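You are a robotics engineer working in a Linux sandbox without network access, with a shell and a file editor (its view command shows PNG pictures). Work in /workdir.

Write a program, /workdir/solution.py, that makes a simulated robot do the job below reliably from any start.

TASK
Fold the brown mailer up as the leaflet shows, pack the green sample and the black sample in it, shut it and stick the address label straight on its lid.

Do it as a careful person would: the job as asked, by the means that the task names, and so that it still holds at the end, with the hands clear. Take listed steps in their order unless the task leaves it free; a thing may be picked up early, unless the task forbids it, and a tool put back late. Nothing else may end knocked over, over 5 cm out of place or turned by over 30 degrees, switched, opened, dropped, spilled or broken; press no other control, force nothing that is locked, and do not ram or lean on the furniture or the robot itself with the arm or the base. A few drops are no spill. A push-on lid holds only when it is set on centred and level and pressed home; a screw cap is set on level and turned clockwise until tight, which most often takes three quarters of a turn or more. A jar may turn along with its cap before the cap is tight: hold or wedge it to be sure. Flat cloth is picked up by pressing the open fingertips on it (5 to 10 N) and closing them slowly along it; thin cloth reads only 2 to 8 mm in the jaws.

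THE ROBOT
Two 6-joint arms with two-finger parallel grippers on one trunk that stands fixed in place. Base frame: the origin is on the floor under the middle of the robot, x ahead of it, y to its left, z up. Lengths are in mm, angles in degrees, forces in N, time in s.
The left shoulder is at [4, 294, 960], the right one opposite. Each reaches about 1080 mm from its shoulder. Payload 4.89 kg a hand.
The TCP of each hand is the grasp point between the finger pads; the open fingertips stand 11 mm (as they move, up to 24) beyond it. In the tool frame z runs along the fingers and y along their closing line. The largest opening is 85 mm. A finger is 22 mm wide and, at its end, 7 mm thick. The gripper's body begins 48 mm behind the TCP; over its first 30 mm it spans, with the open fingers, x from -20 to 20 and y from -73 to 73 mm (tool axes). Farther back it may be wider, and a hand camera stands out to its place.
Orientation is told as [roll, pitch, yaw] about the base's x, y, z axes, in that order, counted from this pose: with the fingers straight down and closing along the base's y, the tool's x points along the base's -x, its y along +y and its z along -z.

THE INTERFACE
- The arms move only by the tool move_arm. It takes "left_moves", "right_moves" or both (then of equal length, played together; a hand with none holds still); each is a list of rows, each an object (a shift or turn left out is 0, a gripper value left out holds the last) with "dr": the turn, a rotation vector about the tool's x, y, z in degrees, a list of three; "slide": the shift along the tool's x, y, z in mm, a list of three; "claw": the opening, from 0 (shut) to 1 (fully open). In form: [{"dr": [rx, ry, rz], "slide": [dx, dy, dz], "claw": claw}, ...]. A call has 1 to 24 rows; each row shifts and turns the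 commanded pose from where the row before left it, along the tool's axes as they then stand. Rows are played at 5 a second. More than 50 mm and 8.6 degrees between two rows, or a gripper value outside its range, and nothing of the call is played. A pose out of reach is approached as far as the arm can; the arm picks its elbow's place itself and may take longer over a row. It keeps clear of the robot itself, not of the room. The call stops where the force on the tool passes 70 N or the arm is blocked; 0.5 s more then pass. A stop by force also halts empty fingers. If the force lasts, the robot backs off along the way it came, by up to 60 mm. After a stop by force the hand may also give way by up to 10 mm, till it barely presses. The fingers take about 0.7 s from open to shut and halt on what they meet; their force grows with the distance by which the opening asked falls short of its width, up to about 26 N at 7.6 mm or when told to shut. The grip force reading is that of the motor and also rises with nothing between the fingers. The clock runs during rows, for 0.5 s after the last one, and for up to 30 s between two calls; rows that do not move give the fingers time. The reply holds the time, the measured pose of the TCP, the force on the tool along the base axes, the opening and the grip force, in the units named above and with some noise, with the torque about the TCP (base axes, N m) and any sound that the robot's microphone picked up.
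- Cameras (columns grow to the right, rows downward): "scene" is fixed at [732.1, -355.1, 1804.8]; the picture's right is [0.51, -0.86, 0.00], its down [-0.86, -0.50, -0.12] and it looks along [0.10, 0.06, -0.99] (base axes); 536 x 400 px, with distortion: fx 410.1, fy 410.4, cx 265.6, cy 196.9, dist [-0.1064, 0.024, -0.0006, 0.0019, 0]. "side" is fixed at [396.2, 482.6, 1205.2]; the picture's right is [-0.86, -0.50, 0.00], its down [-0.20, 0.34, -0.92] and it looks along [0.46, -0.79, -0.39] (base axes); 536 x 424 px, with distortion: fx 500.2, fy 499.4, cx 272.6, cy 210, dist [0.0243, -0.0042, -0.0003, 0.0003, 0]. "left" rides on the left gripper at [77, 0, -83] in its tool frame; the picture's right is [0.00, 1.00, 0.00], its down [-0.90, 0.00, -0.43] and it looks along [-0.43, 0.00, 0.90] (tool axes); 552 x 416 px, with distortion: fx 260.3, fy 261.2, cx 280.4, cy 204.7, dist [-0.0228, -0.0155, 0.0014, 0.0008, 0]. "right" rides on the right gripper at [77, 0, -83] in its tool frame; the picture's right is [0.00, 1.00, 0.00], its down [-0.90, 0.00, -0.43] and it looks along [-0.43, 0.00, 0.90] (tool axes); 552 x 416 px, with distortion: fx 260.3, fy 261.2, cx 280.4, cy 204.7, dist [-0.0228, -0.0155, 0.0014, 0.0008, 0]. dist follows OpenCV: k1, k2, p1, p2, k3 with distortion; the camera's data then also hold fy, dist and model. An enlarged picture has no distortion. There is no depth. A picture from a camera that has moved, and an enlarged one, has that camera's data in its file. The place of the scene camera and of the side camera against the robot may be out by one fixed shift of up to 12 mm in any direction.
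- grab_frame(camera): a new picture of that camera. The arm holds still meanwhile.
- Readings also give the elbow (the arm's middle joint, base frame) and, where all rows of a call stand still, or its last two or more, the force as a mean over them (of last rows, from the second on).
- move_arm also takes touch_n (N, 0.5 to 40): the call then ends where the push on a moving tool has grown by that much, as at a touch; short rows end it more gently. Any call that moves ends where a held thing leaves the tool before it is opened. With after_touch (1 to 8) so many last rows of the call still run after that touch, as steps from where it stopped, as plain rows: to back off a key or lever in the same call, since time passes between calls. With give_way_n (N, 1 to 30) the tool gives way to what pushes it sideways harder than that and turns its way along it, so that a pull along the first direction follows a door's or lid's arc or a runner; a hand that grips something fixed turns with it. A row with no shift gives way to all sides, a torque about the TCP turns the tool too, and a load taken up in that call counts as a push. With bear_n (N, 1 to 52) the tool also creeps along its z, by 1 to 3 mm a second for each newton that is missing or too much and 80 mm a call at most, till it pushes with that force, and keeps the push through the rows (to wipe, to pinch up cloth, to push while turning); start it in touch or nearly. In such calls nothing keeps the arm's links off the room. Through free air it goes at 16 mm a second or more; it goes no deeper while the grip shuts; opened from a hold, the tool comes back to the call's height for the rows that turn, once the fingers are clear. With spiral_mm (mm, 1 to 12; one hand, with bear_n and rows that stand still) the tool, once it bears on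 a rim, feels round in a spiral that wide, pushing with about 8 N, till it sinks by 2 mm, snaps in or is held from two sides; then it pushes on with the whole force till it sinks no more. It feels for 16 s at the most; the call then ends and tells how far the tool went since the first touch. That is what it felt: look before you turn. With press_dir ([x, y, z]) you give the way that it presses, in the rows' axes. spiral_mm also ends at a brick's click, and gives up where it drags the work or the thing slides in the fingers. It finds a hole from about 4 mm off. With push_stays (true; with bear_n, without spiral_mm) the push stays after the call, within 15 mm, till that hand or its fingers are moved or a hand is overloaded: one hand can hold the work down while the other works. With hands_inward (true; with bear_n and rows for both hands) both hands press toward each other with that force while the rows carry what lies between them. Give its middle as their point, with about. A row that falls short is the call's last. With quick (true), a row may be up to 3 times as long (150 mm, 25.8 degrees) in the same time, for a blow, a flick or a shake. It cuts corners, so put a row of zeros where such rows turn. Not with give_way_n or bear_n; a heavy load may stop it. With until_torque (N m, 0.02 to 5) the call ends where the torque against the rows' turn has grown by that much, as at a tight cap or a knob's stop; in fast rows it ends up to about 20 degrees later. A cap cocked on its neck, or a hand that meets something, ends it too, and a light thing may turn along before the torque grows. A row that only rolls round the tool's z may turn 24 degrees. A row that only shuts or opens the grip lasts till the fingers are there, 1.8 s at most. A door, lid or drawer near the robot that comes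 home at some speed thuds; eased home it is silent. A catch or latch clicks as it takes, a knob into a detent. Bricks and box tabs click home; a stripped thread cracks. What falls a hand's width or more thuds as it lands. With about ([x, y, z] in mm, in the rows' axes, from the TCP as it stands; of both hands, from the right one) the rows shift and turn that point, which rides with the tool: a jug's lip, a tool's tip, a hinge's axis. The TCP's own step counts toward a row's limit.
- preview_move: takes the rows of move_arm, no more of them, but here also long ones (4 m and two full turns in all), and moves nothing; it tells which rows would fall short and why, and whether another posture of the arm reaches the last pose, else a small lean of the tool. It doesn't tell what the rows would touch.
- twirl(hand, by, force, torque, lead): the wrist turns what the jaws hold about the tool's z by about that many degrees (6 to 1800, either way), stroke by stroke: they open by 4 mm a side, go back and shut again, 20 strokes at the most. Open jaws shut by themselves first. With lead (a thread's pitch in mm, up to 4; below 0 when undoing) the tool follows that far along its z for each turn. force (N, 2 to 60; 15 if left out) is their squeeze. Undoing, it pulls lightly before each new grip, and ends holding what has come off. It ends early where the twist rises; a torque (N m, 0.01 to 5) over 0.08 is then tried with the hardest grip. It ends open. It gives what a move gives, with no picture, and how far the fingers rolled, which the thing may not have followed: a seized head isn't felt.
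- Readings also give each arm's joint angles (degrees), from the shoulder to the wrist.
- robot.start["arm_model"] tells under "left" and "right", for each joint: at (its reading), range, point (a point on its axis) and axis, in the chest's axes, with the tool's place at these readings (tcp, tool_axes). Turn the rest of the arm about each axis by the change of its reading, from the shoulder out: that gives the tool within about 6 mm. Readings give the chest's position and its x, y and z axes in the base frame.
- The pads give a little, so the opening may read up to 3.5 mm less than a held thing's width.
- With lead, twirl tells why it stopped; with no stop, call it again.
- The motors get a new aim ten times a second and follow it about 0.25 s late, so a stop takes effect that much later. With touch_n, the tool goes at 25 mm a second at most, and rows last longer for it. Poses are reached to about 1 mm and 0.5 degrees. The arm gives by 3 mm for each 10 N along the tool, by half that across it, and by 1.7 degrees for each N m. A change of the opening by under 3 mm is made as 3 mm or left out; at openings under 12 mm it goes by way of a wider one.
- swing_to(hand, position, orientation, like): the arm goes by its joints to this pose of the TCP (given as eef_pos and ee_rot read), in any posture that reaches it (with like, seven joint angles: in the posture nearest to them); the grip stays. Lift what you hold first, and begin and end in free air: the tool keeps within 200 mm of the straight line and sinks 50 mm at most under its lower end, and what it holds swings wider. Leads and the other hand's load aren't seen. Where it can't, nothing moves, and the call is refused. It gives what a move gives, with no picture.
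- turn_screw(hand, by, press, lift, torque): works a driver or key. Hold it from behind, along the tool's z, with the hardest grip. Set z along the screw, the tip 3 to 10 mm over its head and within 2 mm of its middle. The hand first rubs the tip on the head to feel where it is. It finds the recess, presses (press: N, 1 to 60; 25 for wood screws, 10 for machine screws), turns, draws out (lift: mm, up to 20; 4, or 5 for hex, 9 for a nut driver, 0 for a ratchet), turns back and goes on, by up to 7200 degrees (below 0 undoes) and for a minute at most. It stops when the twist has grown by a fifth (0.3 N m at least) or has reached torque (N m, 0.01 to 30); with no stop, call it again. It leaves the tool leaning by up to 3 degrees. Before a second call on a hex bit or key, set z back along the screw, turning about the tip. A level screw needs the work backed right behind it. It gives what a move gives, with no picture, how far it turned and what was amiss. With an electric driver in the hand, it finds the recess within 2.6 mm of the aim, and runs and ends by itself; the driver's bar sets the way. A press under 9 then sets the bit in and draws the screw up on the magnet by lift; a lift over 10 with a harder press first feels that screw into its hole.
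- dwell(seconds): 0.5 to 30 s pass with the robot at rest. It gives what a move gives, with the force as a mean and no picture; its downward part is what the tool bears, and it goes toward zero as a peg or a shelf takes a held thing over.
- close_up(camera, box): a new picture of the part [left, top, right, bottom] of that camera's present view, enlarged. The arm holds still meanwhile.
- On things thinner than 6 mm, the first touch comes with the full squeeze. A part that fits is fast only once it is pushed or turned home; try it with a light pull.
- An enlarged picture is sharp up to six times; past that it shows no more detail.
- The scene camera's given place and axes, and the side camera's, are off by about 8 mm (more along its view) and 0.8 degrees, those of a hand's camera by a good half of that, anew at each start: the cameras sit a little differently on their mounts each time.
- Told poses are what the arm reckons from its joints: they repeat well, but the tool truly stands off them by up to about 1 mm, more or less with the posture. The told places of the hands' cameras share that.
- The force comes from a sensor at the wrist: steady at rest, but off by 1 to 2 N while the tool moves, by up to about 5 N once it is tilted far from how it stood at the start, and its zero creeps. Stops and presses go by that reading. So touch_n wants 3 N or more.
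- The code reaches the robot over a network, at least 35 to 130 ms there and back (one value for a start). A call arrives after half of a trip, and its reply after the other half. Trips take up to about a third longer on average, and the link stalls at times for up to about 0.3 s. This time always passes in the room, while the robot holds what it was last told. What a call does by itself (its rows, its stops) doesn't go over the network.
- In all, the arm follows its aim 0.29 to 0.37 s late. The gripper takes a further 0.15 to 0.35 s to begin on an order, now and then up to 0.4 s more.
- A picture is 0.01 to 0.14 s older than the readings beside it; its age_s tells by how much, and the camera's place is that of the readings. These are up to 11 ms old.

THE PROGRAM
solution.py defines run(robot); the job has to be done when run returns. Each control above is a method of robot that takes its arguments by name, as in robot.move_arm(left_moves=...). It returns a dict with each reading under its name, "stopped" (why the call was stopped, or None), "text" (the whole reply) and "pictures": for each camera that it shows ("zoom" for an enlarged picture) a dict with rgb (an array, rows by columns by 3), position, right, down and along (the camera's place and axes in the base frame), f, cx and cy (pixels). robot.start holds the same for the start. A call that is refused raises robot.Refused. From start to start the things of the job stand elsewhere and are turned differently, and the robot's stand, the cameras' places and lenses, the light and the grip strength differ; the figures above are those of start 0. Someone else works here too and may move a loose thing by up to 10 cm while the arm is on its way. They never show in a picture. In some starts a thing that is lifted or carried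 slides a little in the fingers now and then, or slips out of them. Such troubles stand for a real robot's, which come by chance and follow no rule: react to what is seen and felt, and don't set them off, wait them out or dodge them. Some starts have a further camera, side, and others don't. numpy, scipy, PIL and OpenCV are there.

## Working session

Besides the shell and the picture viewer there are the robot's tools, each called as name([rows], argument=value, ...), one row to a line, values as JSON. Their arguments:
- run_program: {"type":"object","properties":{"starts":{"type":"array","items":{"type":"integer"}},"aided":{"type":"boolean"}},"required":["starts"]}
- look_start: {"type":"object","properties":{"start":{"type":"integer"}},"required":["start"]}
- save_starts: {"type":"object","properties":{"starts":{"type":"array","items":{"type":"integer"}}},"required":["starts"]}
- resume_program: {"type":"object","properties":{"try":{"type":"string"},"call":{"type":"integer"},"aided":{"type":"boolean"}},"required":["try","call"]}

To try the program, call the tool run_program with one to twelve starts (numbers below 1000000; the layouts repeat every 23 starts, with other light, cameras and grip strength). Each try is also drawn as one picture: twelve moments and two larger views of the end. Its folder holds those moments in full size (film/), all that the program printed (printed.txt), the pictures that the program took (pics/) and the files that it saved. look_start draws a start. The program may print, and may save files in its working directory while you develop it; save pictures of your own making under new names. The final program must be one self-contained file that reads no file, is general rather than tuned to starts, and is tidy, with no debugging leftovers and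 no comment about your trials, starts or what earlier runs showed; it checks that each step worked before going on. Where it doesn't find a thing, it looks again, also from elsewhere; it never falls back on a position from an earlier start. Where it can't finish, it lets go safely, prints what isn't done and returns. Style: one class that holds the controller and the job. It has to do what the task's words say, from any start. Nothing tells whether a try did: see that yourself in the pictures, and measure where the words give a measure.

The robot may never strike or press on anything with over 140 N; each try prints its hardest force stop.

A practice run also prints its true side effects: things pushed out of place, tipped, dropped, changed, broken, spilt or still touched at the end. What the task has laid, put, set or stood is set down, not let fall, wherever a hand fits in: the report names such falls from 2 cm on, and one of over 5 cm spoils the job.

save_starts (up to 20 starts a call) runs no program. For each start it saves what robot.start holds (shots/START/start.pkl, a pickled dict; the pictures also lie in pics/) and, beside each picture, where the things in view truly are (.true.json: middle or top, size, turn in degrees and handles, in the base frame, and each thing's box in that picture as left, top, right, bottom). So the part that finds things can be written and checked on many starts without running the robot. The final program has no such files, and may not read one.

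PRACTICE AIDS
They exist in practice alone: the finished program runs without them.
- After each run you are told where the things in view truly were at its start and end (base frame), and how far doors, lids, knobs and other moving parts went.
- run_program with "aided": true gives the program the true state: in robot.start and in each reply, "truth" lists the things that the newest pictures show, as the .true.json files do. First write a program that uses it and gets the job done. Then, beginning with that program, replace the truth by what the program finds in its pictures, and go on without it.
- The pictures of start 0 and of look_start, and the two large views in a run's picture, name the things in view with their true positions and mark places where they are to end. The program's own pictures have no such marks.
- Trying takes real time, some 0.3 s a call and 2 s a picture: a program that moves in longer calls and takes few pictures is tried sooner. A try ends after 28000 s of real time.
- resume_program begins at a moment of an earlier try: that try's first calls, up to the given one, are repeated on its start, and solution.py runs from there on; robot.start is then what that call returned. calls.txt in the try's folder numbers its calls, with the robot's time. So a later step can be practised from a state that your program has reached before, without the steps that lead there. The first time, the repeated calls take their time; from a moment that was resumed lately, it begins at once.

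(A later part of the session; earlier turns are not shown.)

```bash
            self.move("right", *(self.placed(pose, grasp)[0] for pose in poses), step=30, wait=1)

        self.move("right", *self.placed(box, astride(188, 130, 85), astride(188, 40, 85)), wait=1)
        self.confirm()
        self.move("right", *self.placed(box, astride(188, 10, 85)), wait=1)
        if self.move("right", *self.placed(box, astride(188, -4, 85)), step=3, touch_n=6):
            if self.tip("right")[2] > self.table + 5:
                raise RuntimeError("the fingers met something on the way down")
            self.table = self.tip("right")[2]
        self.move("right", *self.placed(box, astride(188, 1.5, 85), astride(188, 1.5, 81), astride(188, 1, 77)), wait=3)
        self.move("right", *self.placed(box, astride(180, 0.5, 77)), step=4)
        turned = box["x"], box["y"], min(bearing, 85) - 8
        arrived = x, WORK_Y, np.clip(turned[2] - max(15, 0.3 * np.hypot(x - box["x"], WORK_Y - box["y"])), -50, 50)
        way = np.sign(goal)
        sweep(astride(180, 0.5, 77, -6), (box["x"], box["y"], bearing), turned)
        sweep(astride(180, 0.5, 77, -6), turned, arrived)
        sweep(astride(180, 0.5, 77, 6 * way), arrived, (x, WORK_Y, goal - 30 * way))
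        views = self.views(self.box, 80)[:2]
        seen = self.fit(views, self.search(views[0], self.box, 40, 12), POSE)
        point, axes = self.held_as("right", seen)
        if self.match(views, seen) < 0.5 or abs(point[1]) > 10 or side * point[0] > 212:
            raise RuntimeError("the blank didn't follow the fingers")
        sweep((point, axes), (seen["x"], seen["y"], seen["yaw"] - offset), (x, WORK_Y, goal))
        self.move("right", *self.placed(self.box, (point + Z, turn(Z, -4 * way) @ axes, 85)), wait=3)
        self.nudge("right", 130 * Z)

    def seize(self, side):
        """Takes the front wall from above, with the hand that leaves one side free."""
        hand, axes, point = HAND[-side], lean(-side, 22, 0, -side * X), np.array([-side * 10, -41.5, 30])
        self.go(hand, (point - 110 * axes[:, 2] - 5 * Y, axes, 50), wait=1)
        self.confirm()
        self.go(hand, (point - 5 * Y, axes), step=30)
        self.go(hand, (point - 5 * Y, axes, 20), (point, axes, 0), wait=5)
        if not 0.8 < self.gap(hand) < 6:
            raise RuntimeError("the fingers missed the front wall")

    def unseize(self, side):
        hand = HAND[-side]
        self.move(hand, (None, None, 30), wait=4)
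        self.nudge(hand, -110 * self.command[hand][1][:, 2])

    def slide(self, x, yaw):
        self.seize(1)
        grasp = self.held_as("left", self.box)
        self.box = dict(self.box, x=x, y=WORK_Y, yaw=yaw)
        self.move("left", *self.placed(self.box, grasp), step=10, wait=1)
        self.unseize(1)

    # ------------------------------------------------------------------ folding the tray

    def raise_wall(self, depth, yaw):
        """Lifts the long wall that overhangs the table's edge and bends it well over, so that it springs back upright."""
        def under(angle):
            pitch = np.clip(angle - 32, 15, 78)
            axes = aim(cos(pitch) * Y - sin(pitch) * Z, -sin(pitch) * Y - cos(pitch) * Z)
            return (50, -41.5, 1.45) + turn(X, -angle) @ (0, -47, -1.45) + 11 * axes[:, 0], axes, 0

        self.bring(depth, yaw, 11)
        holder, spot = lean(1, 40), np.array([128.3, 13.5, 7.7])
        self.go("right", (spot + 100 * Z, holder, 0), (spot + 40 * Z, holder), wait=1)
        self.confirm()
        self.bear("right", spot, holder, 38)
        start, axes, _ = under(0)
        round_lid = [(-250, -20, 120), (-250, -10, -95), (0, -10, -95)]
        self.go("left", *((start + shift, axes, 0) for shift in (round_lid if yaw > 0 else [(0, -40, 120), (0, -35, -15), (0, 0, -15)])))
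        self.go("left", (start - 10 * Z, axes), under(0), step=15)
        self.go("left", *map(under, np.linspace(0, 135, 21)[1:]), wait=2)
        before = self.force("left")
        for angle in range(140, 165, 4):
            self.go("left", under(angle), wait=2)
            if np.linalg.norm(self.force("left") - before) > 7:
                break
        self.call("dwell", seconds=6)
        end, axes, _ = under(80)
        self.go("left", *map(under, np.linspace(angle, 80, 10)[1:]), (end + (0, -60, 40), axes), (end + (-200, -100, 120), axes))
        self.go("right", (spot + 10 * Z, holder), (spot + (60, 0, 80), holder), step=20)

    def hold_floor(self, side):
        hand, axes, spot = HAND[-side], lean(-side, 12, 8), np.array([-side * 5, 4, 4.5])
        self.go(hand, ((-side * 120, -40, 150), axes, 0), (spot - 90 * axes[:, 2], axes), wait=1)
        self.confirm()
        self.bear(hand, spot, axes, 32)

    def unhold_floor(self, side):
        axes, spot = lean(-side, 12, 8), np.array([-side * 5, 4, 4.5])
        self.go(HAND[-side], (spot - 10 * axes[:, 2], axes), (spot - 100 * axes[:, 2], axes), ((-side * 170, -40, 150), axes), step=25)

    @staticmethod
    def behind_flap(side, toward, angle, radius):
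        """Where the shut fingertips stand, from a flap's upright hinge, to push it round by an angle."""
        along, across = np.array([[side * cos(angle), toward * sin(angle), 0], [-side * sin(angle), toward * cos(angle), 0]])
        return radius * along - across * (1.45 + 5 * abs(sin(angle)) + 11 * abs(cos(angle)))

    def push_ears(self, side):
        hand, axes = HAND[side], lean(side, 48)
        for toward in (1, -1):
            def push(angle):
                point = (side * 79.9, -toward * 45, 13.5) + self.behind_flap(side, toward, angle, 27)
                return point, lean(side, 48, 0 if toward > 0 else np.interp(angle, [45, 120], [0, 8]))

            self.go(hand, ((side * 175, -toward * 73, 60), axes, 0), ((side * 135, -toward * 73, 16), axes),
                    (push(0)[0] - toward * 15 * Y, axes))
            self.go(hand, *map(push, np.linspace(0, 158, 12)), wait=12)
            self.go(hand, *map(push, (135, 110, 90, 70)), ((side * 140, -toward * 21, 25), axes), ((side * 175, -toward * 21, 60), axes))
        self.go(hand, ((side * 200, -40, 120), axes))

    def fold_ears(self, side):
        self.bring(20, -90, 4)
        self.hold_floor(side)
        self.push_ears(side)
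        self.unhold_floor(side)

    def raise_outer_wall(self, side):
        """Lifts a side wall by the corner that overhangs the table's edge; an ear that is in its way is folded again."""
        hand, axes = HAND[side], lean(side, 0, 50, -Z)

        def under(angle):
            return np.array([side * (83.3 + 46 * cos(angle) + 9 * sin(angle)), -34, 1.45 + 46 * sin(angle) - 13 * cos(angle)]), axes

        self.bring(20, -90, 4)
        self.hold_floor(side)
        below = [((side * 150, -80, 90), axes, 0), ((side * 135, -70, -28), axes), ((side * 130, -34, -28), axes)]
        self.go(hand, *below, wait=1)
        if self.go(hand, *map(under, np.linspace(0, 50, 7)), step=12, touch_n=9):
            self.go(hand, *below[::-1], step=20)
            self.push_ears(side)
        else:
            self.go(hand, *map(under, np.linspace(57, 84, 4)), step=12, wait=8)
            self.go(hand, *map(under, (70, 55, 40)), (under(38)[0] - 40 * Y, axes), ((side * 200, -80, 100), axes), step=25)
        self.unhold_floor(side)

    def roll_inner_wall(self, side):
        """One finger keeps the side wall upright while the other rolls its inner half over the ears and down."""
        hand = HAND[side]

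        def astride(outside, inside):
            outside, inside = (np.array([side * u, -6, z]) for u, z in (outside, inside))
            return (outside + inside) / 2, aim(side * np.cross(Y, outside - inside), -Y), np.linalg.norm(outside - inside)

        self.bring(60, -90, 12)
        self.seize(side)
        self.go(hand, astride((245, 55), (213, 100)), astride((225, 25), (193, 70)))
        self.go(hand, astride((165, 25), (133, 70)), astride((135, 28), (103, 73)), astride((107, 43), (75, 88)), step=12)
        self.go(hand, astride((86, 45), (55, 90)), step=8, wait=1)
        self.go(hand, astride((84.8, 30), (35, 89)), step=6, wait=2)
        for height, inside in ((28, (28, 66)), (22, (31, 40)), (15, (43, 22)), (11, (58, 12.5)), (10, (75, 10))):
            self.go(hand, astride((84.8, height), inside), step=5, wait=3)
        point, axes, _ = astride((84.8, 10), (75, 10))
        clicks = self.clicks
        self.go(hand, (point, axes, 0), wait=5)
        self.go(hand, (point, axes, 30), wait=4)
        self.go(hand, (point + 70 * Z, axes), ((side * 100, -20, 110), axes), step=20)
        axes = lean(side, 10, 8)
        self.go(hand, ((side * 90, -10, 90), axes, 0), wait=3)
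        for depth in (54, 50):
            self.go(hand, ((side * 80, -5, 70), axes))
            self.go(hand, ((side * 80, -5, depth), axes), step=4, wait=2)
            if self.clicks > clicks:
                break
        self.go(hand, ((side * 80, -5, 100), axes), ((side * 170, -40, 150), axes))
        self.unseize(side)

    def right_back_wall(self):
        axes = aim((-0.9, -0.7, -0.9), Z)
        self.seize(1)
        self.go("right", ((200, 100, 130), axes, 0), ((55, 88, 45), axes), ((50, 66, 45), axes))
        self.go("right", ((50, 44, 45), axes), step=3, wait=3)
        self.go("right", ((55, 85, 45), axes), ((200, 100, 130), axes))
        self.unseize(1)

    # ------------------------------------------------------------------ the samples

    def strain(self, hand, tip, axes):
        """How far a pose lies beyond easy reach, or the hand's camera beyond an easy roll."""
        shoulder = np.add(self.robot.start["arm_model"][hand]["point"][0], self.reply["chest position"])
        return max(np.linalg.norm((tip - 242 * axes[:, 2] - shoulder)[:2]) - 890, 0) + 300 * max(axes[0, 0] - 0.45, 0)

    def pick(self, hand, sample, axes, width):
        """Takes a sample by its sides. Returns where it lay."""
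        point = (4.5 + 11 * abs(axes[2, 0])) * Z
        self.move(hand, *self.placed(sample, (point + 100 * Z, axes, min(width + 22, 85))), wait=3)
        for height in (60, 20):
            view = self.picture(hand)
            sample = self.fit([view], self.search(view, sample, 20, 8), POSE)
            if self.match([view], sample) < 0.6:
                raise RuntimeError(f"the {sample['kind']} has been moved")
            self.move(hand, *self.placed(sample, (point + height * Z, axes)), wait=2)
        if self.move(hand, *self.placed(sample, (point, axes)), step=5, touch_n=8):
            raise RuntimeError("a finger came down on something")
        if abs(self.grip(hand, width - 10) - width + 1) > 4:
            raise RuntimeError(f"the fingers missed the {sample['kind']}")
        self.loaded = hand
        return sample

    def set_down(self, hand, goal, grasp):
        """Lowers a sample until it bears, and lets go of it unless it has landed on something else."""
        self.move(hand, *self.placed(goal, (grasp[0] - 8 * Z, grasp[1])), step=5, touch_n=6)
        if self.held_as(hand, goal)[0][2] > grasp[0][2] + 14:
            return False
        self.loaded = None
        self.nudge(hand, 0.5 * Z)
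        self.grip(hand, min(self.gap(hand) + 12, 85))
        self.nudge(hand, 110 * Z, step=25)
        return True

    def park(self, kind):
        """Moves a sample to the row on the left, clear of the workplace."""
        sample = self.find_sample(kind)
        slots = [dict(sample, x=self.edge + depth, y=105) for depth in (135, 240)]
        try:
            other = self.middle(self.find_sample(SAMPLES[SAMPLES.index(kind) - 1]))
            slot = max(slots, key=lambda place: min(np.linalg.norm(self.middle(place) - other), 125))
        except RuntimeError:
            slot = slots[0]
        plans = [(hand, turn(Z, flip) @ turn(Y, -tilt) @ DOWN, dict(slot, yaw=flip), tilt)
                 for hand in ("left", "right") for flip in (0, 180) for tilt in (0, 12, 24, 35)]
        hand, axes, goal, _ = min(plans, key=lambda plan: plan[3] / 4 + sum(
            self.strain(plan[0], *self.placed(place, (np.zeros(3), plan[1]))[0]) for place in (sample, plan[2])))
        sample = self.pick(hand, sample, axes, 54)
        grasp = self.held_as(hand, sample)
        height = 24 if self.shape["front wall"] < 45 or sample["y"] > self.box["y"] + 90 else 215
        self.move(hand, *(self.placed(place, (grasp[0] + height * Z, axes))[0] for place in (sample, goal)), step=25)
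        if not self.set_down(hand, goal, grasp):
            raise RuntimeError("the place for the sample is taken")

    def make_room(self):
        for kind in sorted(SAMPLES, key=lambda name: -self.find_sample(name)["y"]):
            self.insist(f"Moving the {kind} aside", lambda: self.park(kind))

    def in_box(self, kind):
        view = self.overhead(self.box, 10)
        floor = self.grid(np.arange(-70, 71, 2), np.arange(-36, 37, 2), 28) @ turn(Z, self.box["yaw"]).T + (self.box["x"], self.box["y"], 0)
        return (self.read(self.presence(view, dict(kind=kind)), self.project(view, floor)) > 0).sum() * 4 > 900

    def pack(self, kind):
        """Lays a sample lengthwise in the tray, on the floor or on the other sample."""
        def easiest():
            sample = self.find_sample(kind)
            turns = [dict(sample, yaw=sample["yaw"] + flip) for flip in (0, 180)]
            return min(((self.strain("left", *self.placed(choice, (np.zeros(3), axes))[0]), choice) for choice in turns), key=lambda pair: pair[0])

        axes = lean(1, 0, 11.5)
        self.bring(60, -90, 15)
        strain, sample = easiest()
        if strain > 25 or sample["y"] < self.box["y"] + 150:
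            self.park(kind)
            strain, sample = easiest()
        sample = self.pick("left", sample, axes, 80)
        grasp = self.held_as("left", sample)
        goal, lifted = dict(self.box, z=2.9 + 17 * SAMPLES.index(kind)), (grasp[0] + 24 * Z, axes)
        way = self.placed(sample, lifted) + self.placed(self.box, *((grasp[0] + shift, axes) for shift in ((-190, -4, 30), (-150, -4, 76), (0, -2, 76))))
        self.move("left", *way, step=25, wait=1)
        try:
            self.confirm()
            if self.set_down("left", goal, grasp):
                self.go("left", ((-170, -40, 160), axes))
                return
        except RuntimeError:
            if not self.loaded:
                raise
        self.move("left", *way[::-1], step=25)
        self.set_down("left", sample, grasp)
        raise RuntimeError(f"the {kind} didn't go into the tray")

    # ------------------------------------------------------------------ the lid

    def seize_tuck(self, side):
        hand, axes, point = HAND[-side], lean(-side, 10, 0, -side * X), np.array([-side * 5, 41.5, 152])
        self.bring(60, -90, 15)
        self.go(hand, ((-side * 150, 0, 260), axes, 85), (point - 70 * axes[:, 2] + 4 * Y, axes), step=30, wait=1)
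        self.confirm()
        self.go(hand, (point + 4 * Y, axes), step=30)
        self.go(hand, (point + 3 * Y, axes, 30), (point, axes, 0), wait=5)
        if not 0.8 < self.gap(hand) < 6:
            raise RuntimeError("the fingers missed the tuck flap")
        return point, axes

    def fold_wing(self, side):
        def push(angle):
            return (side * 72, 41.5, 104) + self.behind_flap(side, -1, angle, 40), lean(side, 45, np.interp(angle, [45, 120], [0, 12]))

        hand, holder, slant = HAND[side], HAND[-side], lean(side, 45)
        point, axes = self.seize_tuck(side)
        self.nudge(holder, -3 * Z, wait=1)
        self.go(hand, ((side * 200, 75, 150), slant, 0), (push(0)[0] + 20 * Y, slant))
        self.go(hand, *map(push, np.linspace(0, 170, 14)), wait=14)
        self.go(hand, *map(push, (135, 110, 90, 70)), ((side * 180, -10, 150), slant))
        self.go(holder, (point, axes), (point, axes, 40), wait=4)
        self.go(holder, (point - 70 * axes[:, 2], axes), ((-side * 190, 30, 230), axes))

    @staticmethod
    def on_lid(angle, down=0.0, out=0.0):
        """A point of the lid at a hinge angle: down from its crease with the tuck flap, and out from its mid-plane."""
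        return (0, 41.5, 60.5) + turn(X, angle) @ (0, out, 79.5 - down)

    def crease_tuck(self):
        def bent(lid, angle, out=0):
            return self.on_lid(lid) + turn(X, angle) @ (point - self.on_lid(0) - out * axes[:, 2]) - 2 * Z, turn(X, angle) @ axes

        point, axes = self.seize_tuck(1)
        for lid, angle in ((-12, 20), (-22, 45), (-28, 65), (-30, 85)):
            self.go("left", bent(lid, angle), step=10, wait=1)
        self.call("dwell", seconds=3)
        self.go("left", bent(-22, 65), bent(-12, 57), step=10, wait=1)
        self.go("left", bent(-12, 57) + (30,), wait=4)
        self.go("left", bent(-12, 57, 60))

    def shut_lid(self):
        """Pushes the lid forward, pinches the tuck flap in, carries it behind the front wall and presses the lid home."""
        def behind(lid, down, tilt, opening):
            axes = aim(-turn(X, -tilt) @ Z, X)
            return self.on_lid(lid, down, 1.45) - turn(X, -tilt) @ Y * opening / 2, axes, opening

        def pinch(lid, tuck, down, up):
            low, high = self.on_lid(lid, down, 1.45), self.on_lid(lid) + turn(X, lid + tuck) @ (0, 1.45, up)
            return (low + high) / 2, aim(np.cross(low - high, X), X), min(np.linalg.norm(low - high), 85)

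        self.bring(60, -90, 15)
        holder, spot = lean(-1, 19, 0, -X), np.array([-90, -5, 60.5])
        self.go("left", ((-170, -20, 140), holder, 40), (spot + (-8, 0, 25), holder), wait=1)
        self.confirm()
        self.bear("left", spot, holder, 28)
        point, axes, _ = behind(-15, 18, 20, 85)
        self.go("right", ((170, 0, 240), axes, 85), (point + 80 * Z, axes), (point, axes))
        self.go("right", behind(0, 20, 20, 85), behind(20, 20, 24, 85), behind(42, 20, 26, 85), step=12, wait=1)
        for pose in ((42, 55, 24, 42), (42, 80, 30, 40), (42, 100, 35, 38), (40, 120, 35, 35),
                     (48, 122, 35, 32), (56, 118, 35, 28), (64, 112, 35, 24)):
            self.go("right", pinch(*pose), step=6, wait=3)
        self.go("right", behind(64, 35, 0, 80), wait=3)
        for lid in (72, 82, 88, 92, 96):
            self.go("right", behind(lid, 30, 0, 80), step=5, wait=2)
        self.call("dwell", seconds=4)
        self.nudge("right", 15 * Z, step=4)
        self.nudge("right", 100 * Z)
        self.go("left", (spot + 8 * Z, holder), (spot + (-70, 0, 60), holder), step=15)

    # ------------------------------------------------------------------ the label

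    @staticmethod
    def label_axes(pitch):
        """The hand's axes for a pinch on the label's left end, in the label's frame."""
        fall = cos(pitch) * X - sin(pitch) * Z
        return aim(cos(36) * fall + sin(36) * Y, sin(36) * fall - cos(36) * Y)

    def peel(self):
        label, axes, point = self.find_label(), self.label_axes(36), np.array([-29.5, -10, 2])
        self.move("left", ((520, 250, 1000), DOWN))
        views = []
        for shift in (100 * Z - 60 * axes[:, 2], np.array([-25, -45, 40])):
            self.move("right", *self.placed(label, (point + shift, axes, 28)), wait=2)
            views.append(self.picture("right"))
            label = self.fit(views, self.search(views[-1], label, 12, 4), {**POSE, "z": 0.7})
            if self.match(views, label) < 0.6:
                raise RuntimeError("the label has been moved")
        for shift, opening, step, wait in (((-15, -30, 0), 28, 20, 0), ((0, 0, 0), 28, 10, 2), ((0, 0, 0), 13, 10, 3), ((1, 0, 7), 13, 3, 1),
                                           ((1, 0, 8), 0, 3, 5), ((8, 0, 35), 0, 4, 2), ((15, 0, 90), 0, 10, 0)):
            self.move("right", *self.placed(label, (point + shift, axes, opening)), step=step, wait=wait)

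    def stick_label(self):
        """Lowers the label's free end on the lid, holds it there with the other hand, lets go and presses it on."""
        axes, presser = self.label_axes(30), aim((0.15, -0.12, -1), X)
        self.bring(60, -90, 15)
        self.peel()
        self.go("right", ((2, -10, 131), axes), step=20, wait=4)
        expected = dict(self.box, kind="label", z=126)
        expected["x"], expected["y"], _ = self.placed(self.box, (31.5 * X, DOWN))[0][0]
        view = self.overhead(expected, 70)
        label = self.fit([view], self.search(view, expected, 40, 40), POSE)
        if self.match([view], label, 4) < 0.5:
            raise RuntimeError("the label isn't in the fingers")
        twist = wrap(expected["yaw"] - label["yaw"], 180)
        origin = self.middle(expected) - turn(Z, twist) @ (self.middle(label) - self.middle(self.box))
        frame = dict(self.box, x=origin[0], y=origin[1], yaw=self.box["yaw"] + twist)
        self.move("right", *self.placed(frame, ((2, -10, 110), axes)), step=10)
        self.move("right", *self.placed(frame, *(((62.5 - np.sqrt(71.5 ** 2 - z ** 2), -10, 61 + z), axes) for z in (42, 30, 16))), step=3, wait=2)
        self.go("left", ((-120, 60, 240), presser, 0), ((20, 20, 200), presser), ((42, 0, 72), presser))
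        self.go("left", ((42, 0, 53), presser), step=4, wait=2)
        self.move("right", (None, None, 10), wait=4)
        back = -unit(self.command["right"][1][:, 2] * (1, 1, 0))
        self.nudge("right", 12 * back, step=2)
        self.nudge("right", 25 * back, step=5)
        self.nudge("right", (-40, 0, 60))
        self.move("right", self.aside("right"))
        last = 42
        for u in (57, 25, 5, -12):
            self.go("left", ((last, 0, 68), presser), ((u, 0, 68), presser), step=10)
            self.go("left", ((u, 0, 53), presser), step=4, wait=3)
            last = u
        self.nudge("left", 100 * Z, step=20)

    def label_on_lid(self):
        """The label, if it is seen on the lid."""
        view = self.overhead(self.box, 20)
        label = self.fit([view], self.search(view, dict(self.box, kind="label", z=61), 60, 88), POSE)
        return label if self.match([view], label, 4) > 0.6 and self.cover([view], label) > 1500 else None

    # ------------------------------------------------------------------ the job

    def survey(self):
        self.box = self.find(self.box, 320, 180)
        self.calibrate(1)

    def lay_out(self):
        self.locate()
        self.bring(70, 90, 11)
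        self.calibrate(1, -1)

    def steps(self):
        """The job's steps, in the leaflet's order."""
        def fold(action, slack, **angles):
            return lambda: self.fold(action, angles, slack)

        def sided(side, **angles):
            return {f"{HAND[side]} {name.replace('_', ' ')}": angle for name, angle in angles.items()}

        yield "find the blank", lambda: self.insist("Finding the blank", self.survey)
        yield "make room", self.make_room
        yield "lay the blank out", lambda: self.insist("Laying the blank out", self.lay_out)
        yield "back wall", fold(lambda: self.raise_wall(70, 90), 11, **{"back wall": 80})
        yield "front wall", fold(lambda: self.raise_wall(58, -90), 12, **{"front wall": 82})
        for side in (1, -1):
            yield HAND[side] + " ears", fold(lambda: self.fold_ears(side), 30, **sided(side, front_ear=87, back_ear=87))
        for side in (-1, 1):
            yield HAND[side] + " outer wall", fold(lambda: self.raise_outer_wall(side), 12, **sided(side, outer_wall=46))
        for side in (1, -1):
            yield HAND[side] + " inner wall", fold(lambda: self.roll_inner_wall(side), 20, **sided(side, outer_wall=90, wall_top=84, inner_wall=95))
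            self.shape["front wall"] = 90
        yield "back wall upright", fold(self.right_back_wall, 4, **{"back wall": 90})
        for kind in SAMPLES:
            yield "pack the " + kind, lambda: self.attempt("Packing the " + kind, lambda: self.pack(kind), lambda: self.in_box(kind), self.locate)
        for side in (-1, 1):
            yield HAND[side] + " wing", fold(lambda: self.fold_wing(side), 8, **sided(side, lid_wing=95))
        yield "tuck flap", fold(self.crease_tuck, 15, **{"tuck flap": 55})
        yield "shut the lid", fold(self.shut_lid, 5, **{"lid": 91, "tuck flap": 88})
        yield "stick the label on", lambda: self.attempt("Sticking the label on", self.stick_label, self.label_on_lid, self.locate)

    def work(self):
        steps = self.steps()
        for name, step in steps:
            try:
                step()
            except (RuntimeError, self.robot.Refused) as trouble:
                print(f"Giving up: {trouble}. Not done: " + ", ".join([name] + [rest for rest, _ in steps]) + ".")
                return self.let_go()
        print("The mailer is folded, packed, shut and labelled.")


def run(robot):
    MailerJob(robot).work()
E
cat > src/dev.py <<'E'


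# ================= development only =================
import builtins, pickle, os, traceback
_log = open('log.txt', 'w')
np.set_printoptions(precision=1, suppress=True, linewidth=200)
def print(*a): builtins.print(*a, file=_log, flush=True)
def short(k): return ''.join(w[0] for w in k.split()).upper() + ('t' if k.endswith('top') else '')
class Dev(MailerJob):
    def __init__(s, robot):
        s.truth = {}; s.seen = {}; s.n = 0; s.kept = []; s.fresh = {}
        if RESUME:
            pics = {c: robot.grab_frame(camera=c)['pictures'][c] for c in ('scene', 'left', 'right')}
            s.n = RESUME['n'] + 3
            rep = robot.dwell(seconds=.5); s.n += 1
            robot.start.update({k: v for k, v in rep.items() if k != 'pictures'}); robot.start['pictures'] = pics; robot.start.setdefault('arm_model', RESUME['arm_model'])
        super().__init__(robot); s.take(robot.start)
        if RESUME:
            for k in ('box', 'shape', 'table', 'edge', 'mount', 'grey', 'opening'): setattr(s, k, RESUME[k])
    def take(s, rep):
        if rep.get('truth'):
            t = rep['truth']; t = t['things'] if isinstance(t, dict) else t
            s.seen = {x['name'].replace('brown mailer ', ''): x for x in t}; s.truth.update(s.seen); s.fresh.update(s.seen)
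    def call(s, control, **k):
        rep = super().call(control, **k); s.take(rep); s.n += 1
        extra = [l for l in rep['text'].split('\n') if l and not l.startswith(('t:', 'left_', 'right_', 'chest', 'truth', 'stopped:')) and 'joints allow' not in l]
        if extra and control != 'close_up': print('    #%d text:' % s.n, ' | '.join(extra)[:170])
        if control == 'move_arm':
            f = {h[0]: s.force(h).round().tolist() for h in HAND.values() if h + '_moves' in k}
            if VERBOSE: print('    #%d' % s.n, f, [s.gap(h) for h in HAND.values()], s.tr() if VERBOSE > 1 else '')
        return rep
    def tr(s):
        m = s.truth.get('brown mailer')
        if not m: return ''
        return '[%d %d %d y%d t%d] ' % (*m['centre'], m['yaw'], m['tilt']) + ' '.join('%s=%.0f' % (short(k), v['now']) for k, v in sorted(s.seen.items()) if 'now' in v and abs(v['now']) > 3)
    def picture(s, camera, points=None):
        v = super().picture(camera, points); s.kept.append({k: v[k] for k in ('camera', 'rgb', 'f', 'centre', 'position', 'robot', 'axes')}); s.kept[-1]['n'] = s.n; return v
    def state(s): return dict(n=s.n, box=dict(s.box), shape=dict(s.shape), table=s.table, edge=s.edge, mount=dict(s.mount), grey=dict(s.grey), opening=dict(s.opening), arm_model=s.robot.start['arm_model'])
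    def keep(s, tag, st, **more):
        os.makedirs('v', exist_ok=True)
        pickle.dump(dict(views=s.kept, state=st, after=s.state(), truth=dict(s.truth), **more), open('v/%04d_%s.pkl' % (s.n, tag), 'wb')); s.kept = []
    def err(s, t, name):
        m = s.truth.get(name)
        return 'err(%.1f %.1f %.1f)' % (t['x'] - m['centre'][0], t['y'] - m['centre'][1], wrap(t['yaw'] - m['yaw'], 180)) if m else ''
    def match(s, views, thing, within=2.0):
        s.last_match = super().match(views, thing, within); return s.last_match
    def locate(s, doubts=()):
        s.stand_aside(); s.kept = []; s.fresh = {}; st = s.state()
        try: super().locate(doubts)
        finally:
            b = s.box; s.keep('locate', st, doubts=dict(doubts))
            tt = lambda k: s.fresh.get(k, {}).get('now')
            print('  #%d t%.0f locate' % (s.n, s.reply['t']), 'd%.0f y%.0f yaw%.1f' % (b['x'] - s.edge, b['y'], wrap(b['yaw'])), s.err(b, 'brown mailer'), 'm%.2f' % s.last_match,
                  ' '.join('%s=%.0f' % (short(k), b[k]) + ('/%.0f' % tt(k) if tt(k) is not None else '') for k in HINGES if k in doubts or k in('back wall','front wall') or (tt(k) is not None and abs(tt(k) - b[k]) > 6)))
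    def confirm(s):
        s.kept = []; st = s.state()
        try: super().confirm()
        except RuntimeError: print('  #%d confirm FAILED m%.2f' % (s.n, s.last_match), s.err(s.box, 'brown mailer')); s.keep('confirm', st); raise
        if s.last_match < .65: print('  #%d confirm m%.2f' % (s.n, s.last_match), s.err(s.box, 'brown mailer')); s.keep('confirm', st)
    def calibrate(s, *sides):
        s.kept = []; st = s.state()
        try: super().calibrate(*sides)
        finally: print('  #%d calibrate' % s.n, s.err(s.box, 'brown mailer'), 'm%.2f table %.1f edge %.0f' % (s.last_match, s.table, s.edge)); s.keep('cal', st)
    def pick(s, hand, sample, axes, width):
        r = super().pick(hand, sample, axes, width); print('  #%d pick' % s.n, hand, sample['kind'], 'at %.0f %.0f' % (r['x'], r['y']), 'tilt %.0f' % np.degrees(np.arccos(-axes[2, 2])), s.err(r, sample['kind']), 'gap', s.gap(hand)); return r
    def steps(s):
        skip = bool(RESUME)
        for name, step in super().steps():
            if skip and name != RESUME['step']:
                keep = dict(s.shape); continue
            if skip: s.shape = dict(RESUME['shape'])
            skip = False
            if name == STOP: return
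            pickle.dump(dict(s.state(), step=name), open('state_%s.pkl' % name.replace(' ', '_'), 'wb'))
            print('== #%d t%.0f %s' % (s.n, s.reply['t'], name)); s.kept = []
            yield name, step
def run(robot):
    try: Dev(robot).work()
    except Exception: print(traceback.format_exc())
E
cat > dev/mk.py <<'E'
"""mk.py [final] | [stop=STEP] [v=N] [from=RUN:STEP]"""
import sys,pickle,base64,glob
a=dict(x.split('=',1) if '=' in x else (x,1) for x in sys.argv[1:])
src=''.join(open('/workdir/src/'+f).read() for f in('a_head.py','a2_model.py','b_motion.py','c_vision.py','d_steps.py'))
if 'final' not in a:
    src+=open('/workdir/src/dev.py').read()+'STOP=%r\nVERBOSE=%d\n'%(a.get('stop'),int(a.get('v',0)))
    if 'from' in a:
        r,st=a['from'].split(':');d=glob.glob('/workdir/runs/'+r+'*')[0];b=open(d+'/state_%s.pkl'%st.replace(' ','_'),'rb').read()
        src+='import base64\nRESUME=pickle.loads(base64.b64decode(%r))\n'%base64.b64encode(b);print('resume',d.split('/')[-1],'call',pickle.loads(b)['n'])
    else: src+='RESUME=None\n'
    if 'x' in a: src+=open('/workdir/src/x.py').read()
open('/workdir/solution.py','w').write(src);compile(src,'s','exec')
E
cat > dev/L.sh <<'E'
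#!/bin/bash
# L.sh [run prefix] : logs of the newest run
cd /workdir; n=${1:-$(ls runs | tail -1 | cut -c1-3)}
for d in runs/$n*; do echo "######## $d $(tail -1 $d/calls.txt)"; cat $d/log.txt; done; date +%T
E
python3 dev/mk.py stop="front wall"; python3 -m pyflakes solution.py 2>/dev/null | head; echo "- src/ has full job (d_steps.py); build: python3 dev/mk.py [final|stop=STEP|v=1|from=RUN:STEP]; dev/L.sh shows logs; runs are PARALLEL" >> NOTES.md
```

```text
(no output)
```

```bash
cd /workdir; python3 dev/mk.py stop="right ears"
```

```text
(no output)
```

run_program(starts=[26,33,29,27,44], aided=true)

```text
start 26: the program ran to its end; ended at 99 s after 73 calls; force stops 0; side effects: none; picture: runs/041_start26/film.png
truly, at the start (base frame, mm): brown mailer middle [736.0, -434.0, 731.0], turned -88.0 degrees; green sample middle [653.0, -154.0, 738.0], turned 96.0 degrees; brown mailer inside top [740.0, -434.0, 733.0], turned -88.0 degrees; black sample middle [792.0, -169.0, 738.0], turned 9.0 degrees; address label middle [792.0, -656.0, 806.0], turned -122.0 degrees; brown mailer front wall middle [665.0, -437.0, 731.0], turned to 0.0 degrees (shut 90.0, open 0.0); brown mailer right front ear middle [670.0, -534.0, 731.0], turned to -0.0 degrees (shut 90.0, open 0.0); brown mailer left front ear middle [663.0, -339.0, 731.0], turned to -0.0 degrees (shut 90.0, open 0.0); brown mailer left inner wall middle [730.0, -257.0, 731.0], turned to -0.0 degrees (shut 90.0, open 0.0); brown mailer left wall top middle [731.0, -289.0, 731.0], turned to -0.0 degrees (shut 90.0, open 0.0); brown mailer right outer wall middle [740.0, -547.0, 731.0], turned to -0.0 degrees (shut 90.0, open 0.0); brown mailer right wall top middle [741.0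, -580.0, 731.0], turned to -0.0 degrees (shut 90.0, open 0.0)
truly, at the end (base frame, mm): brown mailer middle [736.0, -434.0, 731.0], turned -88.0 degrees; green sample middle [730.0, 105.0, 738.0], turned 180.0 degrees; brown mailer inside top [740.0, -434.0, 733.0], turned -88.0 degrees; black sample middle [792.0, -169.0, 738.0], turned 9.0 degrees; address label middle [792.0, -656.0, 806.0], turned -122.0 degrees; brown mailer front wall middle [665.0, -437.0, 731.0], turned to 0.0 degrees (shut 90.0, open 0.0); brown mailer left front ear middle [663.0, -339.0, 731.0], turned to -0.0 degrees (shut 90.0, open 0.0); brown mailer right front ear middle [670.0, -534.0, 731.0], turned to -0.0 degrees (shut 90.0, open 0.0); brown mailer left outer wall middle [732.0, -322.0, 731.0], turned to -0.0 degrees (shut 90.0, open 0.0); brown mailer left wall top middle [731.0, -289.0, 731.0], turned to -0.0 degrees (shut 90.0, open 0.0); brown mailer left inner wall middle [730.0, -257.0, 731.0], turned to -0.0 degrees (shut 90.0, open 0.0); brown mailer right outer wall middle [740.0, -547.0, 731.0], turned to -0.0 degrees (shut 90.0, open 0.0); brown mailer right wall top middle [741.0, -580.0, 731.0], turned to -0.0 degrees (shut 90.0, open 0.0); brown mailer left back ear middle [802.0, -335.0, 731.0], turned to 0.0 degrees (shut 90.0, open 0.0); brown mailer back wall middle [807.0, -432.0, 731.0], turned to -0.0 degrees (shut 90.0, open 0.0); brown mailer right inner wall middle [742.0, -612.0, 731.0], turned to -0.0 degrees (shut 90.0, open 0.0)
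truly, parts that move: brown mailer front wall turns from 90 (shut) to 0 (open) degrees: 0 at the start, 0 to 0 on the way, 0 at the end; brown mailer right front ear turns from 90 (shut) to 0 (open) degrees: -0 at the start, -0 to -0 on the way, -0 at the end; brown mailer left front ear turns from 90 (shut) to 0 (open) degrees: -0 at the start, -0 to -0 on the way, -0 at the end; brown mailer left inner wall turns from 90 (shut) to 0 (open) degrees: -0 at the start, -0 to -0 on the way, -0 at the end; brown mailer left wall top turns from 90 (shut) to 0 (open) degrees: -0 at the start, -0 to -0 on the way, -0 at the end; brown mailer right outer wall turns from 90 (shut) to 0 (open) degrees: -0 at the start, -0 to -0 on the way, -0 at the end; brown mailer right wall top turns from 90 (shut) to 0 (open) degrees: -0 at the start, -0 to -0 on the way, -0 at the end; brown mailer left outer wall turns from 90 (shut) to 0 (open) degrees: -0 at the start, -0 to -0 on the way, -0 at the end

start 33: the program ran to its end; ended at 459 s after 319 calls; force stops 0; side effects: ml green on the floor; picture: runs/041_start33/film.png
truly, at the start (base frame, mm): brown mailer middle [718.0, -495.0, 731.0], turned -103.0 degrees; green sample middle [739.0, -46.0, 738.0], turned -80.0 degrees; brown mailer inside top [722.0, -496.0, 733.0], turned -103.0 degrees; black sample middle [752.0, -189.0, 738.0], turned 66.0 degrees; address label middle [855.0, -661.0, 806.0], turned -113.0 degrees; brown mailer right front ear middle [629.0, -575.0, 731.0], turned to -0.0 degrees (shut 90.0, open 0.0); brown mailer right wall top middle [686.0, -637.0, 731.0], turned to -0.0 degrees (shut 90.0, open 0.0); brown mailer right outer wall middle [694.0, -605.0, 731.0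], turned to -0.0 degrees (shut 90.0, open 0.0); brown mailer front wall middle [650.0, -479.0, 731.0], turned to 0.0 degrees (shut 90.0, open 0.0); brown mailer right inner wall middle [679.0, -668.0, 731.0], turned to -0.0 degrees (shut 90.0, open 0.0); brown mailer right back ear middle [765.0, -605.0, 731.0], turned to 0.0 degrees (shut 90.0, open 0.0); brown mailer left front ear middle [672.0, -384.0, 731.0], turned to -0.0 degrees (shut 90.0, open 0.0); brown mailer back wall middle [788.0, -510.0, 731.0], turned to -0.0 degrees (shut 90.0, open 0.0); brown mailer left outer wall middle [743.0, -385.0, 731.0], turned to -0.0 degrees (shut 90.0, open 0.0); brown mailer right lid wing middle [834.0, -616.0, 731.0], turned to 0.0 degrees (shut 90.0, open 0.0); brown mailer left inner wall middle [758.0, -321.0, 731.0], turned to -0.0 degrees (shut 90.0, open 0.0)
truly, at the end (base frame, mm): brown mailer middle [845.0, 264.0, 732.0], turned 68.0 degrees; green sample middle [761.0, 327.0, 8.0], turned 74.0 degrees; brown mailer inside top [842.0, 266.0, 733.0], turned 68.0 degrees; black sample middle [960.0, 171.0, 738.0], turned -97.0 degrees; address label middle [855.0, -661.0, 806.0], turned -113.0 degrees; brown mailer left lid wing middle [764.0, 206.0, 836.0], turned to 0.0 degrees (shut 90.0, open 0.0); brown mailer left back ear middle [766.0, 194.0, 766.0], turned to -5.0 degrees (shut 90.0, open 0.0); brown mailer left inner wall middle [778.0, 101.0, 746.0], turned to -0.0 degrees (shut 90.0, open 0.0); brown mailer tuck flap middle [794.0, 300.0, 894.0], turned to 0.8 degrees (shut 90.0, open 0.0); brown mailer left wall top middle [790.0, 130.0, 743.0], turned to 0.3 degrees (shut 90.0, open 0.0); brown mailer lid middle [799.0, 292.0, 829.0], turned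 to 0.5 degrees (shut 90.0, open 0.0); brown mailer left outer wall middle [803.0, 160.0, 741.0], turned to -0.1 degrees (shut 90.0, open 0.0); brown mailer back wall middle [805.0, 284.0, 760.0], turned to 83.5 degrees (shut 90.0, open 0.0)
truly, parts that move: brown mailer right front ear turns from 90 (shut) to 0 (open) degrees: -0 at the start, -0 to 0.7 on the way, 0.6 at the end; brown mailer right wall top turns from 90 (shut) to 0 (open) degrees: -0 at the start, -0 to 0.3 on the way, 0.2 at the end; brown mailer right outer wall turns from 90 (shut) to 0 (open) degrees: -0 at the start, -0.1 to 0.4 on the way, -0.1 at the end; brown mailer front wall turns from 90 (shut) to 0 (open) degrees: 0 at the start, 0 to 1.3 on the way, 1.3 at the end; brown mailer right inner wall turns from 90 (shut) to 0 (open) degrees: -0 at the start, -0 to 0.3 on the way, 0.2 at the end; brown mailer right back ear turns from 90 (shut) to 0 (open) degrees: 0 at the start, -16.9 to 0.2 on the way, -5 at the end; brown mailer left front ear turns from 90 (shut) to 0 (open) degrees: -0 at the start, -0 to 1.4 on the way, 1.1 at the end; brown mailer back wall turns from 90 (shut) to 0 (open) degrees: -0 at the start, -0.4 to 143.9 on the way, 83.5 at the end

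start 29: the program ran to its end; ended at 311 s after 213 calls; force stops 0; side effects: none; picture: runs/041_start29/film.png
truly, at the start (base frame, mm): brown mailer middle [763.0, -319.0, 731.0], turned 1.0 degrees; green sample middle [685.0, -26.0, 738.0], turned 8.0 degrees; brown mailer inside top [763.0, -315.0, 733.0], turned 1.0 degrees; black sample middle [801.0, 6.0, 738.0], turned -56.0 degrees; address label middle [827.0, -690.0, 806.0], turned -67.0 degrees; brown mailer tuck flap middle [758.0, -113.0, 731.0], turned to -0.0 degrees (shut 90.0, open 0.0); brown mailer left lid wing middle [667.0, -181.0, 731.0], turned to 0.0 degrees (shut 90.0, open 0.0); brown mailer lid middle [760.0, -178.0, 731.0], turned to -0.0 degrees (shut 90.0, open 0.0); brown mailer left inner wall middle [585.0, -322.0, 731.0], turned to -0.0 degrees (shut 90.0, open 0.0); brown mailer left wall top middle [617.0, -322.0, 731.0], turned to -0.0 degrees (shut 90.0, open 0.0); brown mailer left back ear middle [664.0, -251.0, 731.0], turned to 0.0 degrees (shut 90.0, open 0.0); brown mailer left outer wall middle [650.0, -321.0, 731.0], turned to -0.0 degrees (shut 90.0, open 0.0); brown mailer left front ear middle [666.0, -390.0, 731.0], turned to -0.0 degrees (shut 90.0, open 0.0); brown mailer right lid wing middle [853.0, -177.0, 731.0], turned to 0.0 degrees (shut 90.0, open 0.0); brown mailer back wall middle [761.0, -248.0, 731.0], turned to -0.0 degrees (shut 90.0, open 0.0)
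truly, at the end (base frame, mm): brown mailer middle [655.0, -151.0, 732.0], turned -91.0 degrees; green sample middle [837.0, 106.0, 738.0], turned 0.0 degrees; brown mailer inside top [659.0, -151.0, 733.0], turned -91.0 degrees; black sample middle [742.0, 135.0, 738.0], turned -11.0 degrees; address label middle [827.0, -690.0, 806.0], turned -67.0 degrees; brown mailer right front ear middle [607.0, -248.0, 759.0], turned to -9.5 degrees (shut 90.0, open 0.0); brown mailer left front ear middle [611.0, -53.0, 759.0], turned to -9.5 degrees (shut 90.0, open 0.0); brown mailer right inner wall middle [652.0, -329.0, 732.0], turned to 0.0 degrees (shut 90.0, open 0.0); brown mailer left inner wall middle [658.0, 26.0, 732.0], turned to 0.0 degrees (shut 90.0, open 0.0); brown mailer right lid wing middle [710.0, -245.0, 828.0], turned to 0.2 degrees (shut 90.0, open 0.0); brown mailer right wall top middle [652.0, -297.0, 732.0], turned to 1.3 degrees (shut 90.0, open 0.0); brown mailer left lid wing middle [713.0, -60.0, 828.0], turned to 0.0 degrees (shut 90.0, open 0.0); brown mailer left wall top middle [658.0, -6.0, 732.0], turned to 0.6 degrees (shut 90.0, open 0.0); brown mailer right outer wall middle [653.0, -264.0, 731.0], turned to -0.0 degrees (shut 90.0, open 0.0); brown mailer left outer wall middle [657.0, -38.0, 731.0], turned to 0.0 degrees (shut 90.0, open 0.0); brown mailer right back ear middle [702.0, -250.0, 758.0], turned to -8.5 degrees (shut 90.0, open 0.0)
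truly, parts that move: brown mailer tuck flap turns from 90 (shut) to 0 (open) degrees: -0 at the start, -0 to 1.5 on the way, 1.4 at the end; brown mailer left lid wing turns from 90 (shut) to 0 (open) degrees: 0 at the start, 0 to 0 on the way, 0 at the end; brown mailer lid turns from 90 (shut) to 0 (open) degrees: -0 at the start, -0 to 9.9 on the way, 1 at the end; brown mailer left inner wall turns from 90 (shut) to 0 (open) degrees: -0 at the start, -0 to -0 on the way, 0 at the end; brown mailer left wall top turns from 90 (shut) to 0 (open) degrees: -0 at the start, -0 to 2.9 on the way, 0.6 at the end; brown mailer left back ear turns from 90 (shut) to 0 (open) degrees: 0 at the start, -20.9 to 0 on the way, -8.1 at the end; brown mailer left outer wall turns from 90 (shut) to 0 (open) degrees: -0 at the start, -0.2 to 0.3 on the way, 0 at the end; brown mailer left front ear turns from 90 (shut) to 0 (open) degrees: -0 at the start, -23 to 1.4 on the way, -9.5 at the end

start 27: the program ran to its end; ended at 443 s after 305 calls; force stops 0; side effects: none; picture: runs/041_start27/film.png
truly, at the start (base frame, mm): brown mailer middle [830.0, -401.0, 731.0], turned 80.0 degrees; green sample middle [839.0, 83.0, 738.0], turned 87.0 degrees; brown mailer inside top [826.0, -401.0, 733.0], turned 80.0 degrees; black sample middle [783.0, -138.0, 738.0], turned -15.0 degrees; address label middle [849.0, -677.0, 806.0], turned -78.0 degrees; brown mailer tuck flap middle [627.0, -366.0, 731.0], turned to -0.0 degrees (shut 90.0, open 0.0); brown mailer left lid wing middle [677.0, -469.0, 731.0], turned to 0.0 degrees (shut 90.0, open 0.0); brown mailer lid middle [692.0, -377.0, 731.0], turned to -0.0 degrees (shut 90.0, open 0.0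); brown mailer left back ear middle [745.0, -485.0, 731.0], turned to 0.0 degrees (shut 90.0, open 0.0); brown mailer back wall middle [760.0, -389.0, 731.0], turned to -0.0 degrees (shut 90.0, open 0.0); brown mailer right lid wing middle [709.0, -286.0, 731.0], turned to 0.0 degrees (shut 90.0, open 0.0); brown mailer left outer wall middle [811.0, -513.0, 731.0], turned to -0.0 degrees (shut 90.0, open 0.0); brown mailer left wall top middle [805.0, -545.0, 731.0], turned to -0.0 degrees (shut 90.0, open 0.0); brown mailer left inner wall middle [800.0, -576.0, 731.0], turned to -0.0 degrees (shut 90.0, open 0.0); brown mailer right back ear middle [779.0, -293.0, 731.0], turned to 0.0 degrees (shut 90.0, open 0.0)
truly, at the end (base frame, mm): brown mailer middle [794.0, 2.0, 731.0], turned 79.0 degrees; green sample middle [813.0, 238.0, 738.0], turned -2.0 degrees; brown mailer inside top [790.0, 3.0, 733.0], turned 79.0 degrees; black sample middle [903.0, 130.0, 738.0], turned -13.0 degrees; address label middle [849.0, -677.0, 806.0], turned -78.0 degrees; brown mailer tuck flap middle [719.0, 16.0, 892.0], turned to 0.9 degrees (shut 90.0, open 0.0); brown mailer lid middle [732.0, 14.0, 828.0], turned to 0.4 degrees (shut 90.0, open 0.0); brown mailer right lid wing middle [749.0, 105.0, 827.0], turned to -1.2 degrees (shut 90.0, open 0.0); brown mailer left lid wing middle [715.0, -78.0, 827.0], turned to 0.1 degrees (shut 90.0, open 0.0); brown mailer back wall middle [746.0, 11.0, 760.0], turned to 77.6 degrees (shut 90.0, open 0.0); brown mailer right back ear middle [765.0, 107.0, 759.0], turned to -0.6 degrees (shut 90.0, open 0.0); brown mailer left back ear middle [729.0, -85.0, 759.0], turned to -0.9 degrees (shut 90.0, open 0.0); brown mailer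 right outer wall middle [814.0, 113.0, 732.0], turned to 0.3 degrees (shut 90.0, open 0.0); brown mailer right wall top middle [820.0, 146.0, 732.0], turned to 0.8 degrees (shut 90.0, open 0.0); brown mailer right inner wall middle [826.0, 177.0, 733.0], turned to 0.2 degrees (shut 90.0, open 0.0); brown mailer left outer wall middle [773.0, -109.0, 732.0], turned to 0.1 degrees (shut 90.0, open 0.0)
truly, parts that move: brown mailer tuck flap turns from 90 (shut) to 0 (open) degrees: -0 at the start, -0 to 1.5 on the way, 0.9 at the end; brown mailer left lid wing turns from 90 (shut) to 0 (open) degrees: 0 at the start, 0 to 0.1 on the way, 0.1 at the end; brown mailer lid turns from 90 (shut) to 0 (open) degrees: -0 at the start, -0.1 to 10.1 on the way, 0.4 at the end; brown mailer left back ear turns from 90 (shut) to 0 (open) degrees: 0 at the start, -14.3 to 0 on the way, -0.9 at the end; brown mailer back wall turns from 90 (shut) to 0 (open) degrees: -0 at the start, -0.1 to 143.1 on the way, 77.6 at the end; brown mailer right lid wing turns from 90 (shut) to 0 (open) degrees: 0 at the start, -1.2 to 1.6 on the way, -1.2 at the end; brown mailer left outer wall turns from 90 (shut) to 0 (open) degrees: -0 at the start, -0.2 to 0.2 on the way, 0.1 at the end; brown mailer left wall top turns from 90 (shut) to 0 (open) degrees: -0 at the start, -0 to 2.8 on the way, 1.3 at the end

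start 44: the program ran to its end; ended at 597 s after 470 calls; force stops 0; side effects: none; picture: runs/041_start44/film.png
truly, at the start (base frame, mm): brown mailer middle [757.0, -318.0, 731.0], turned -72.0 degrees; green sample middle [891.0, -32.0, 738.0], turned 10.0 degrees; brown mailer inside top [761.0, -317.0, 733.0], turned -72.0 degrees; black sample middle [960.0, -127.0, 738.0], turned 152.0 degrees; address label middle [886.0, -549.0, 806.0], turned -112.0 degrees; brown mailer left inner wall middle [701.0, -149.0, 731.0], turned to -0.0 degrees (shut 90.0, open 0.0); brown mailer right front ear middle [722.0, -432.0, 731.0], turned to -0.0 degrees (shut 90.0, open 0.0); brown mailer left wall top middle [711.0, -179.0, 731.0], turned to -0.0 degrees (shut 90.0, open 0.0); brown mailer front wall middle [690.0, -340.0, 731.0], turned to 0.0 degrees (shut 90.0, open 0.0); brown mailer left outer wall middle [722.0, -211.0, 731.0], turned to -0.0 degrees (shut 90.0, open 0.0); brown mailer left front ear middle [661.0, -247.0, 731.0], turned to -0.0 degrees (shut 90.0, open 0.0); brown mailer right outer wall middle [793.0, -425.0, 731.0], turned to -0.0 degrees (shut 90.0, open 0.0); brown mailer right wall top middle [803.0, -456.0, 731.0], turned to -0.0 degrees (shut 90.0, open 0.0)
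truly, at the end (base frame, mm): brown mailer middle [257.0, -123.0, 163.0], turned -116.0 degrees; green sample middle [843.0, 189.0, 738.0], turned -8.0 degrees; brown mailer inside top [253.0, -123.0, 162.0], turned -116.0 degrees; black sample middle [891.0, 106.0, 738.0], turned -180.0 degrees; address label middle [886.0, -549.0, 806.0], turned -112.0 degrees
truly, parts that move: brown mailer left inner wall turns from 90 (shut) to 0 (open) degrees: -0 at the start, -0.2 to 0.3 on the way, 0 at the end; brown mailer right front ear turns from 90 (shut) to 0 (open) degrees: -0 at the start, -0 to 1.4 on the way, 1.3 at the end; brown mailer left wall top turns from 90 (shut) to 0 (open) degrees: -0 at the start, -0.2 to 2.8 on the way, 0.8 at the end; brown mailer front wall turns from 90 (shut) to 0 (open) degrees: 0 at the start, 0 to 1 on the way, 1 at the end; brown mailer left outer wall turns from 90 (shut) to 0 (open) degrees: -0 at the start, -0.2 to 0.3 on the way, -0 at the end; brown mailer left front ear turns from 90 (shut) to 0 (open) degrees: -0 at the start, -0 to 1.4 on the way, 1.4 at the end; brown mailer right outer wall turns from 90 (shut) to 0 (open) degrees: -0 at the start, -0.6 to 1.2 on the way, -0.1 at the end; brown mailer right wall top turns from 90 (shut) to 0 (open) degrees: -0 at the start, -0 to 0.3 on the way, -0 at the end
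```

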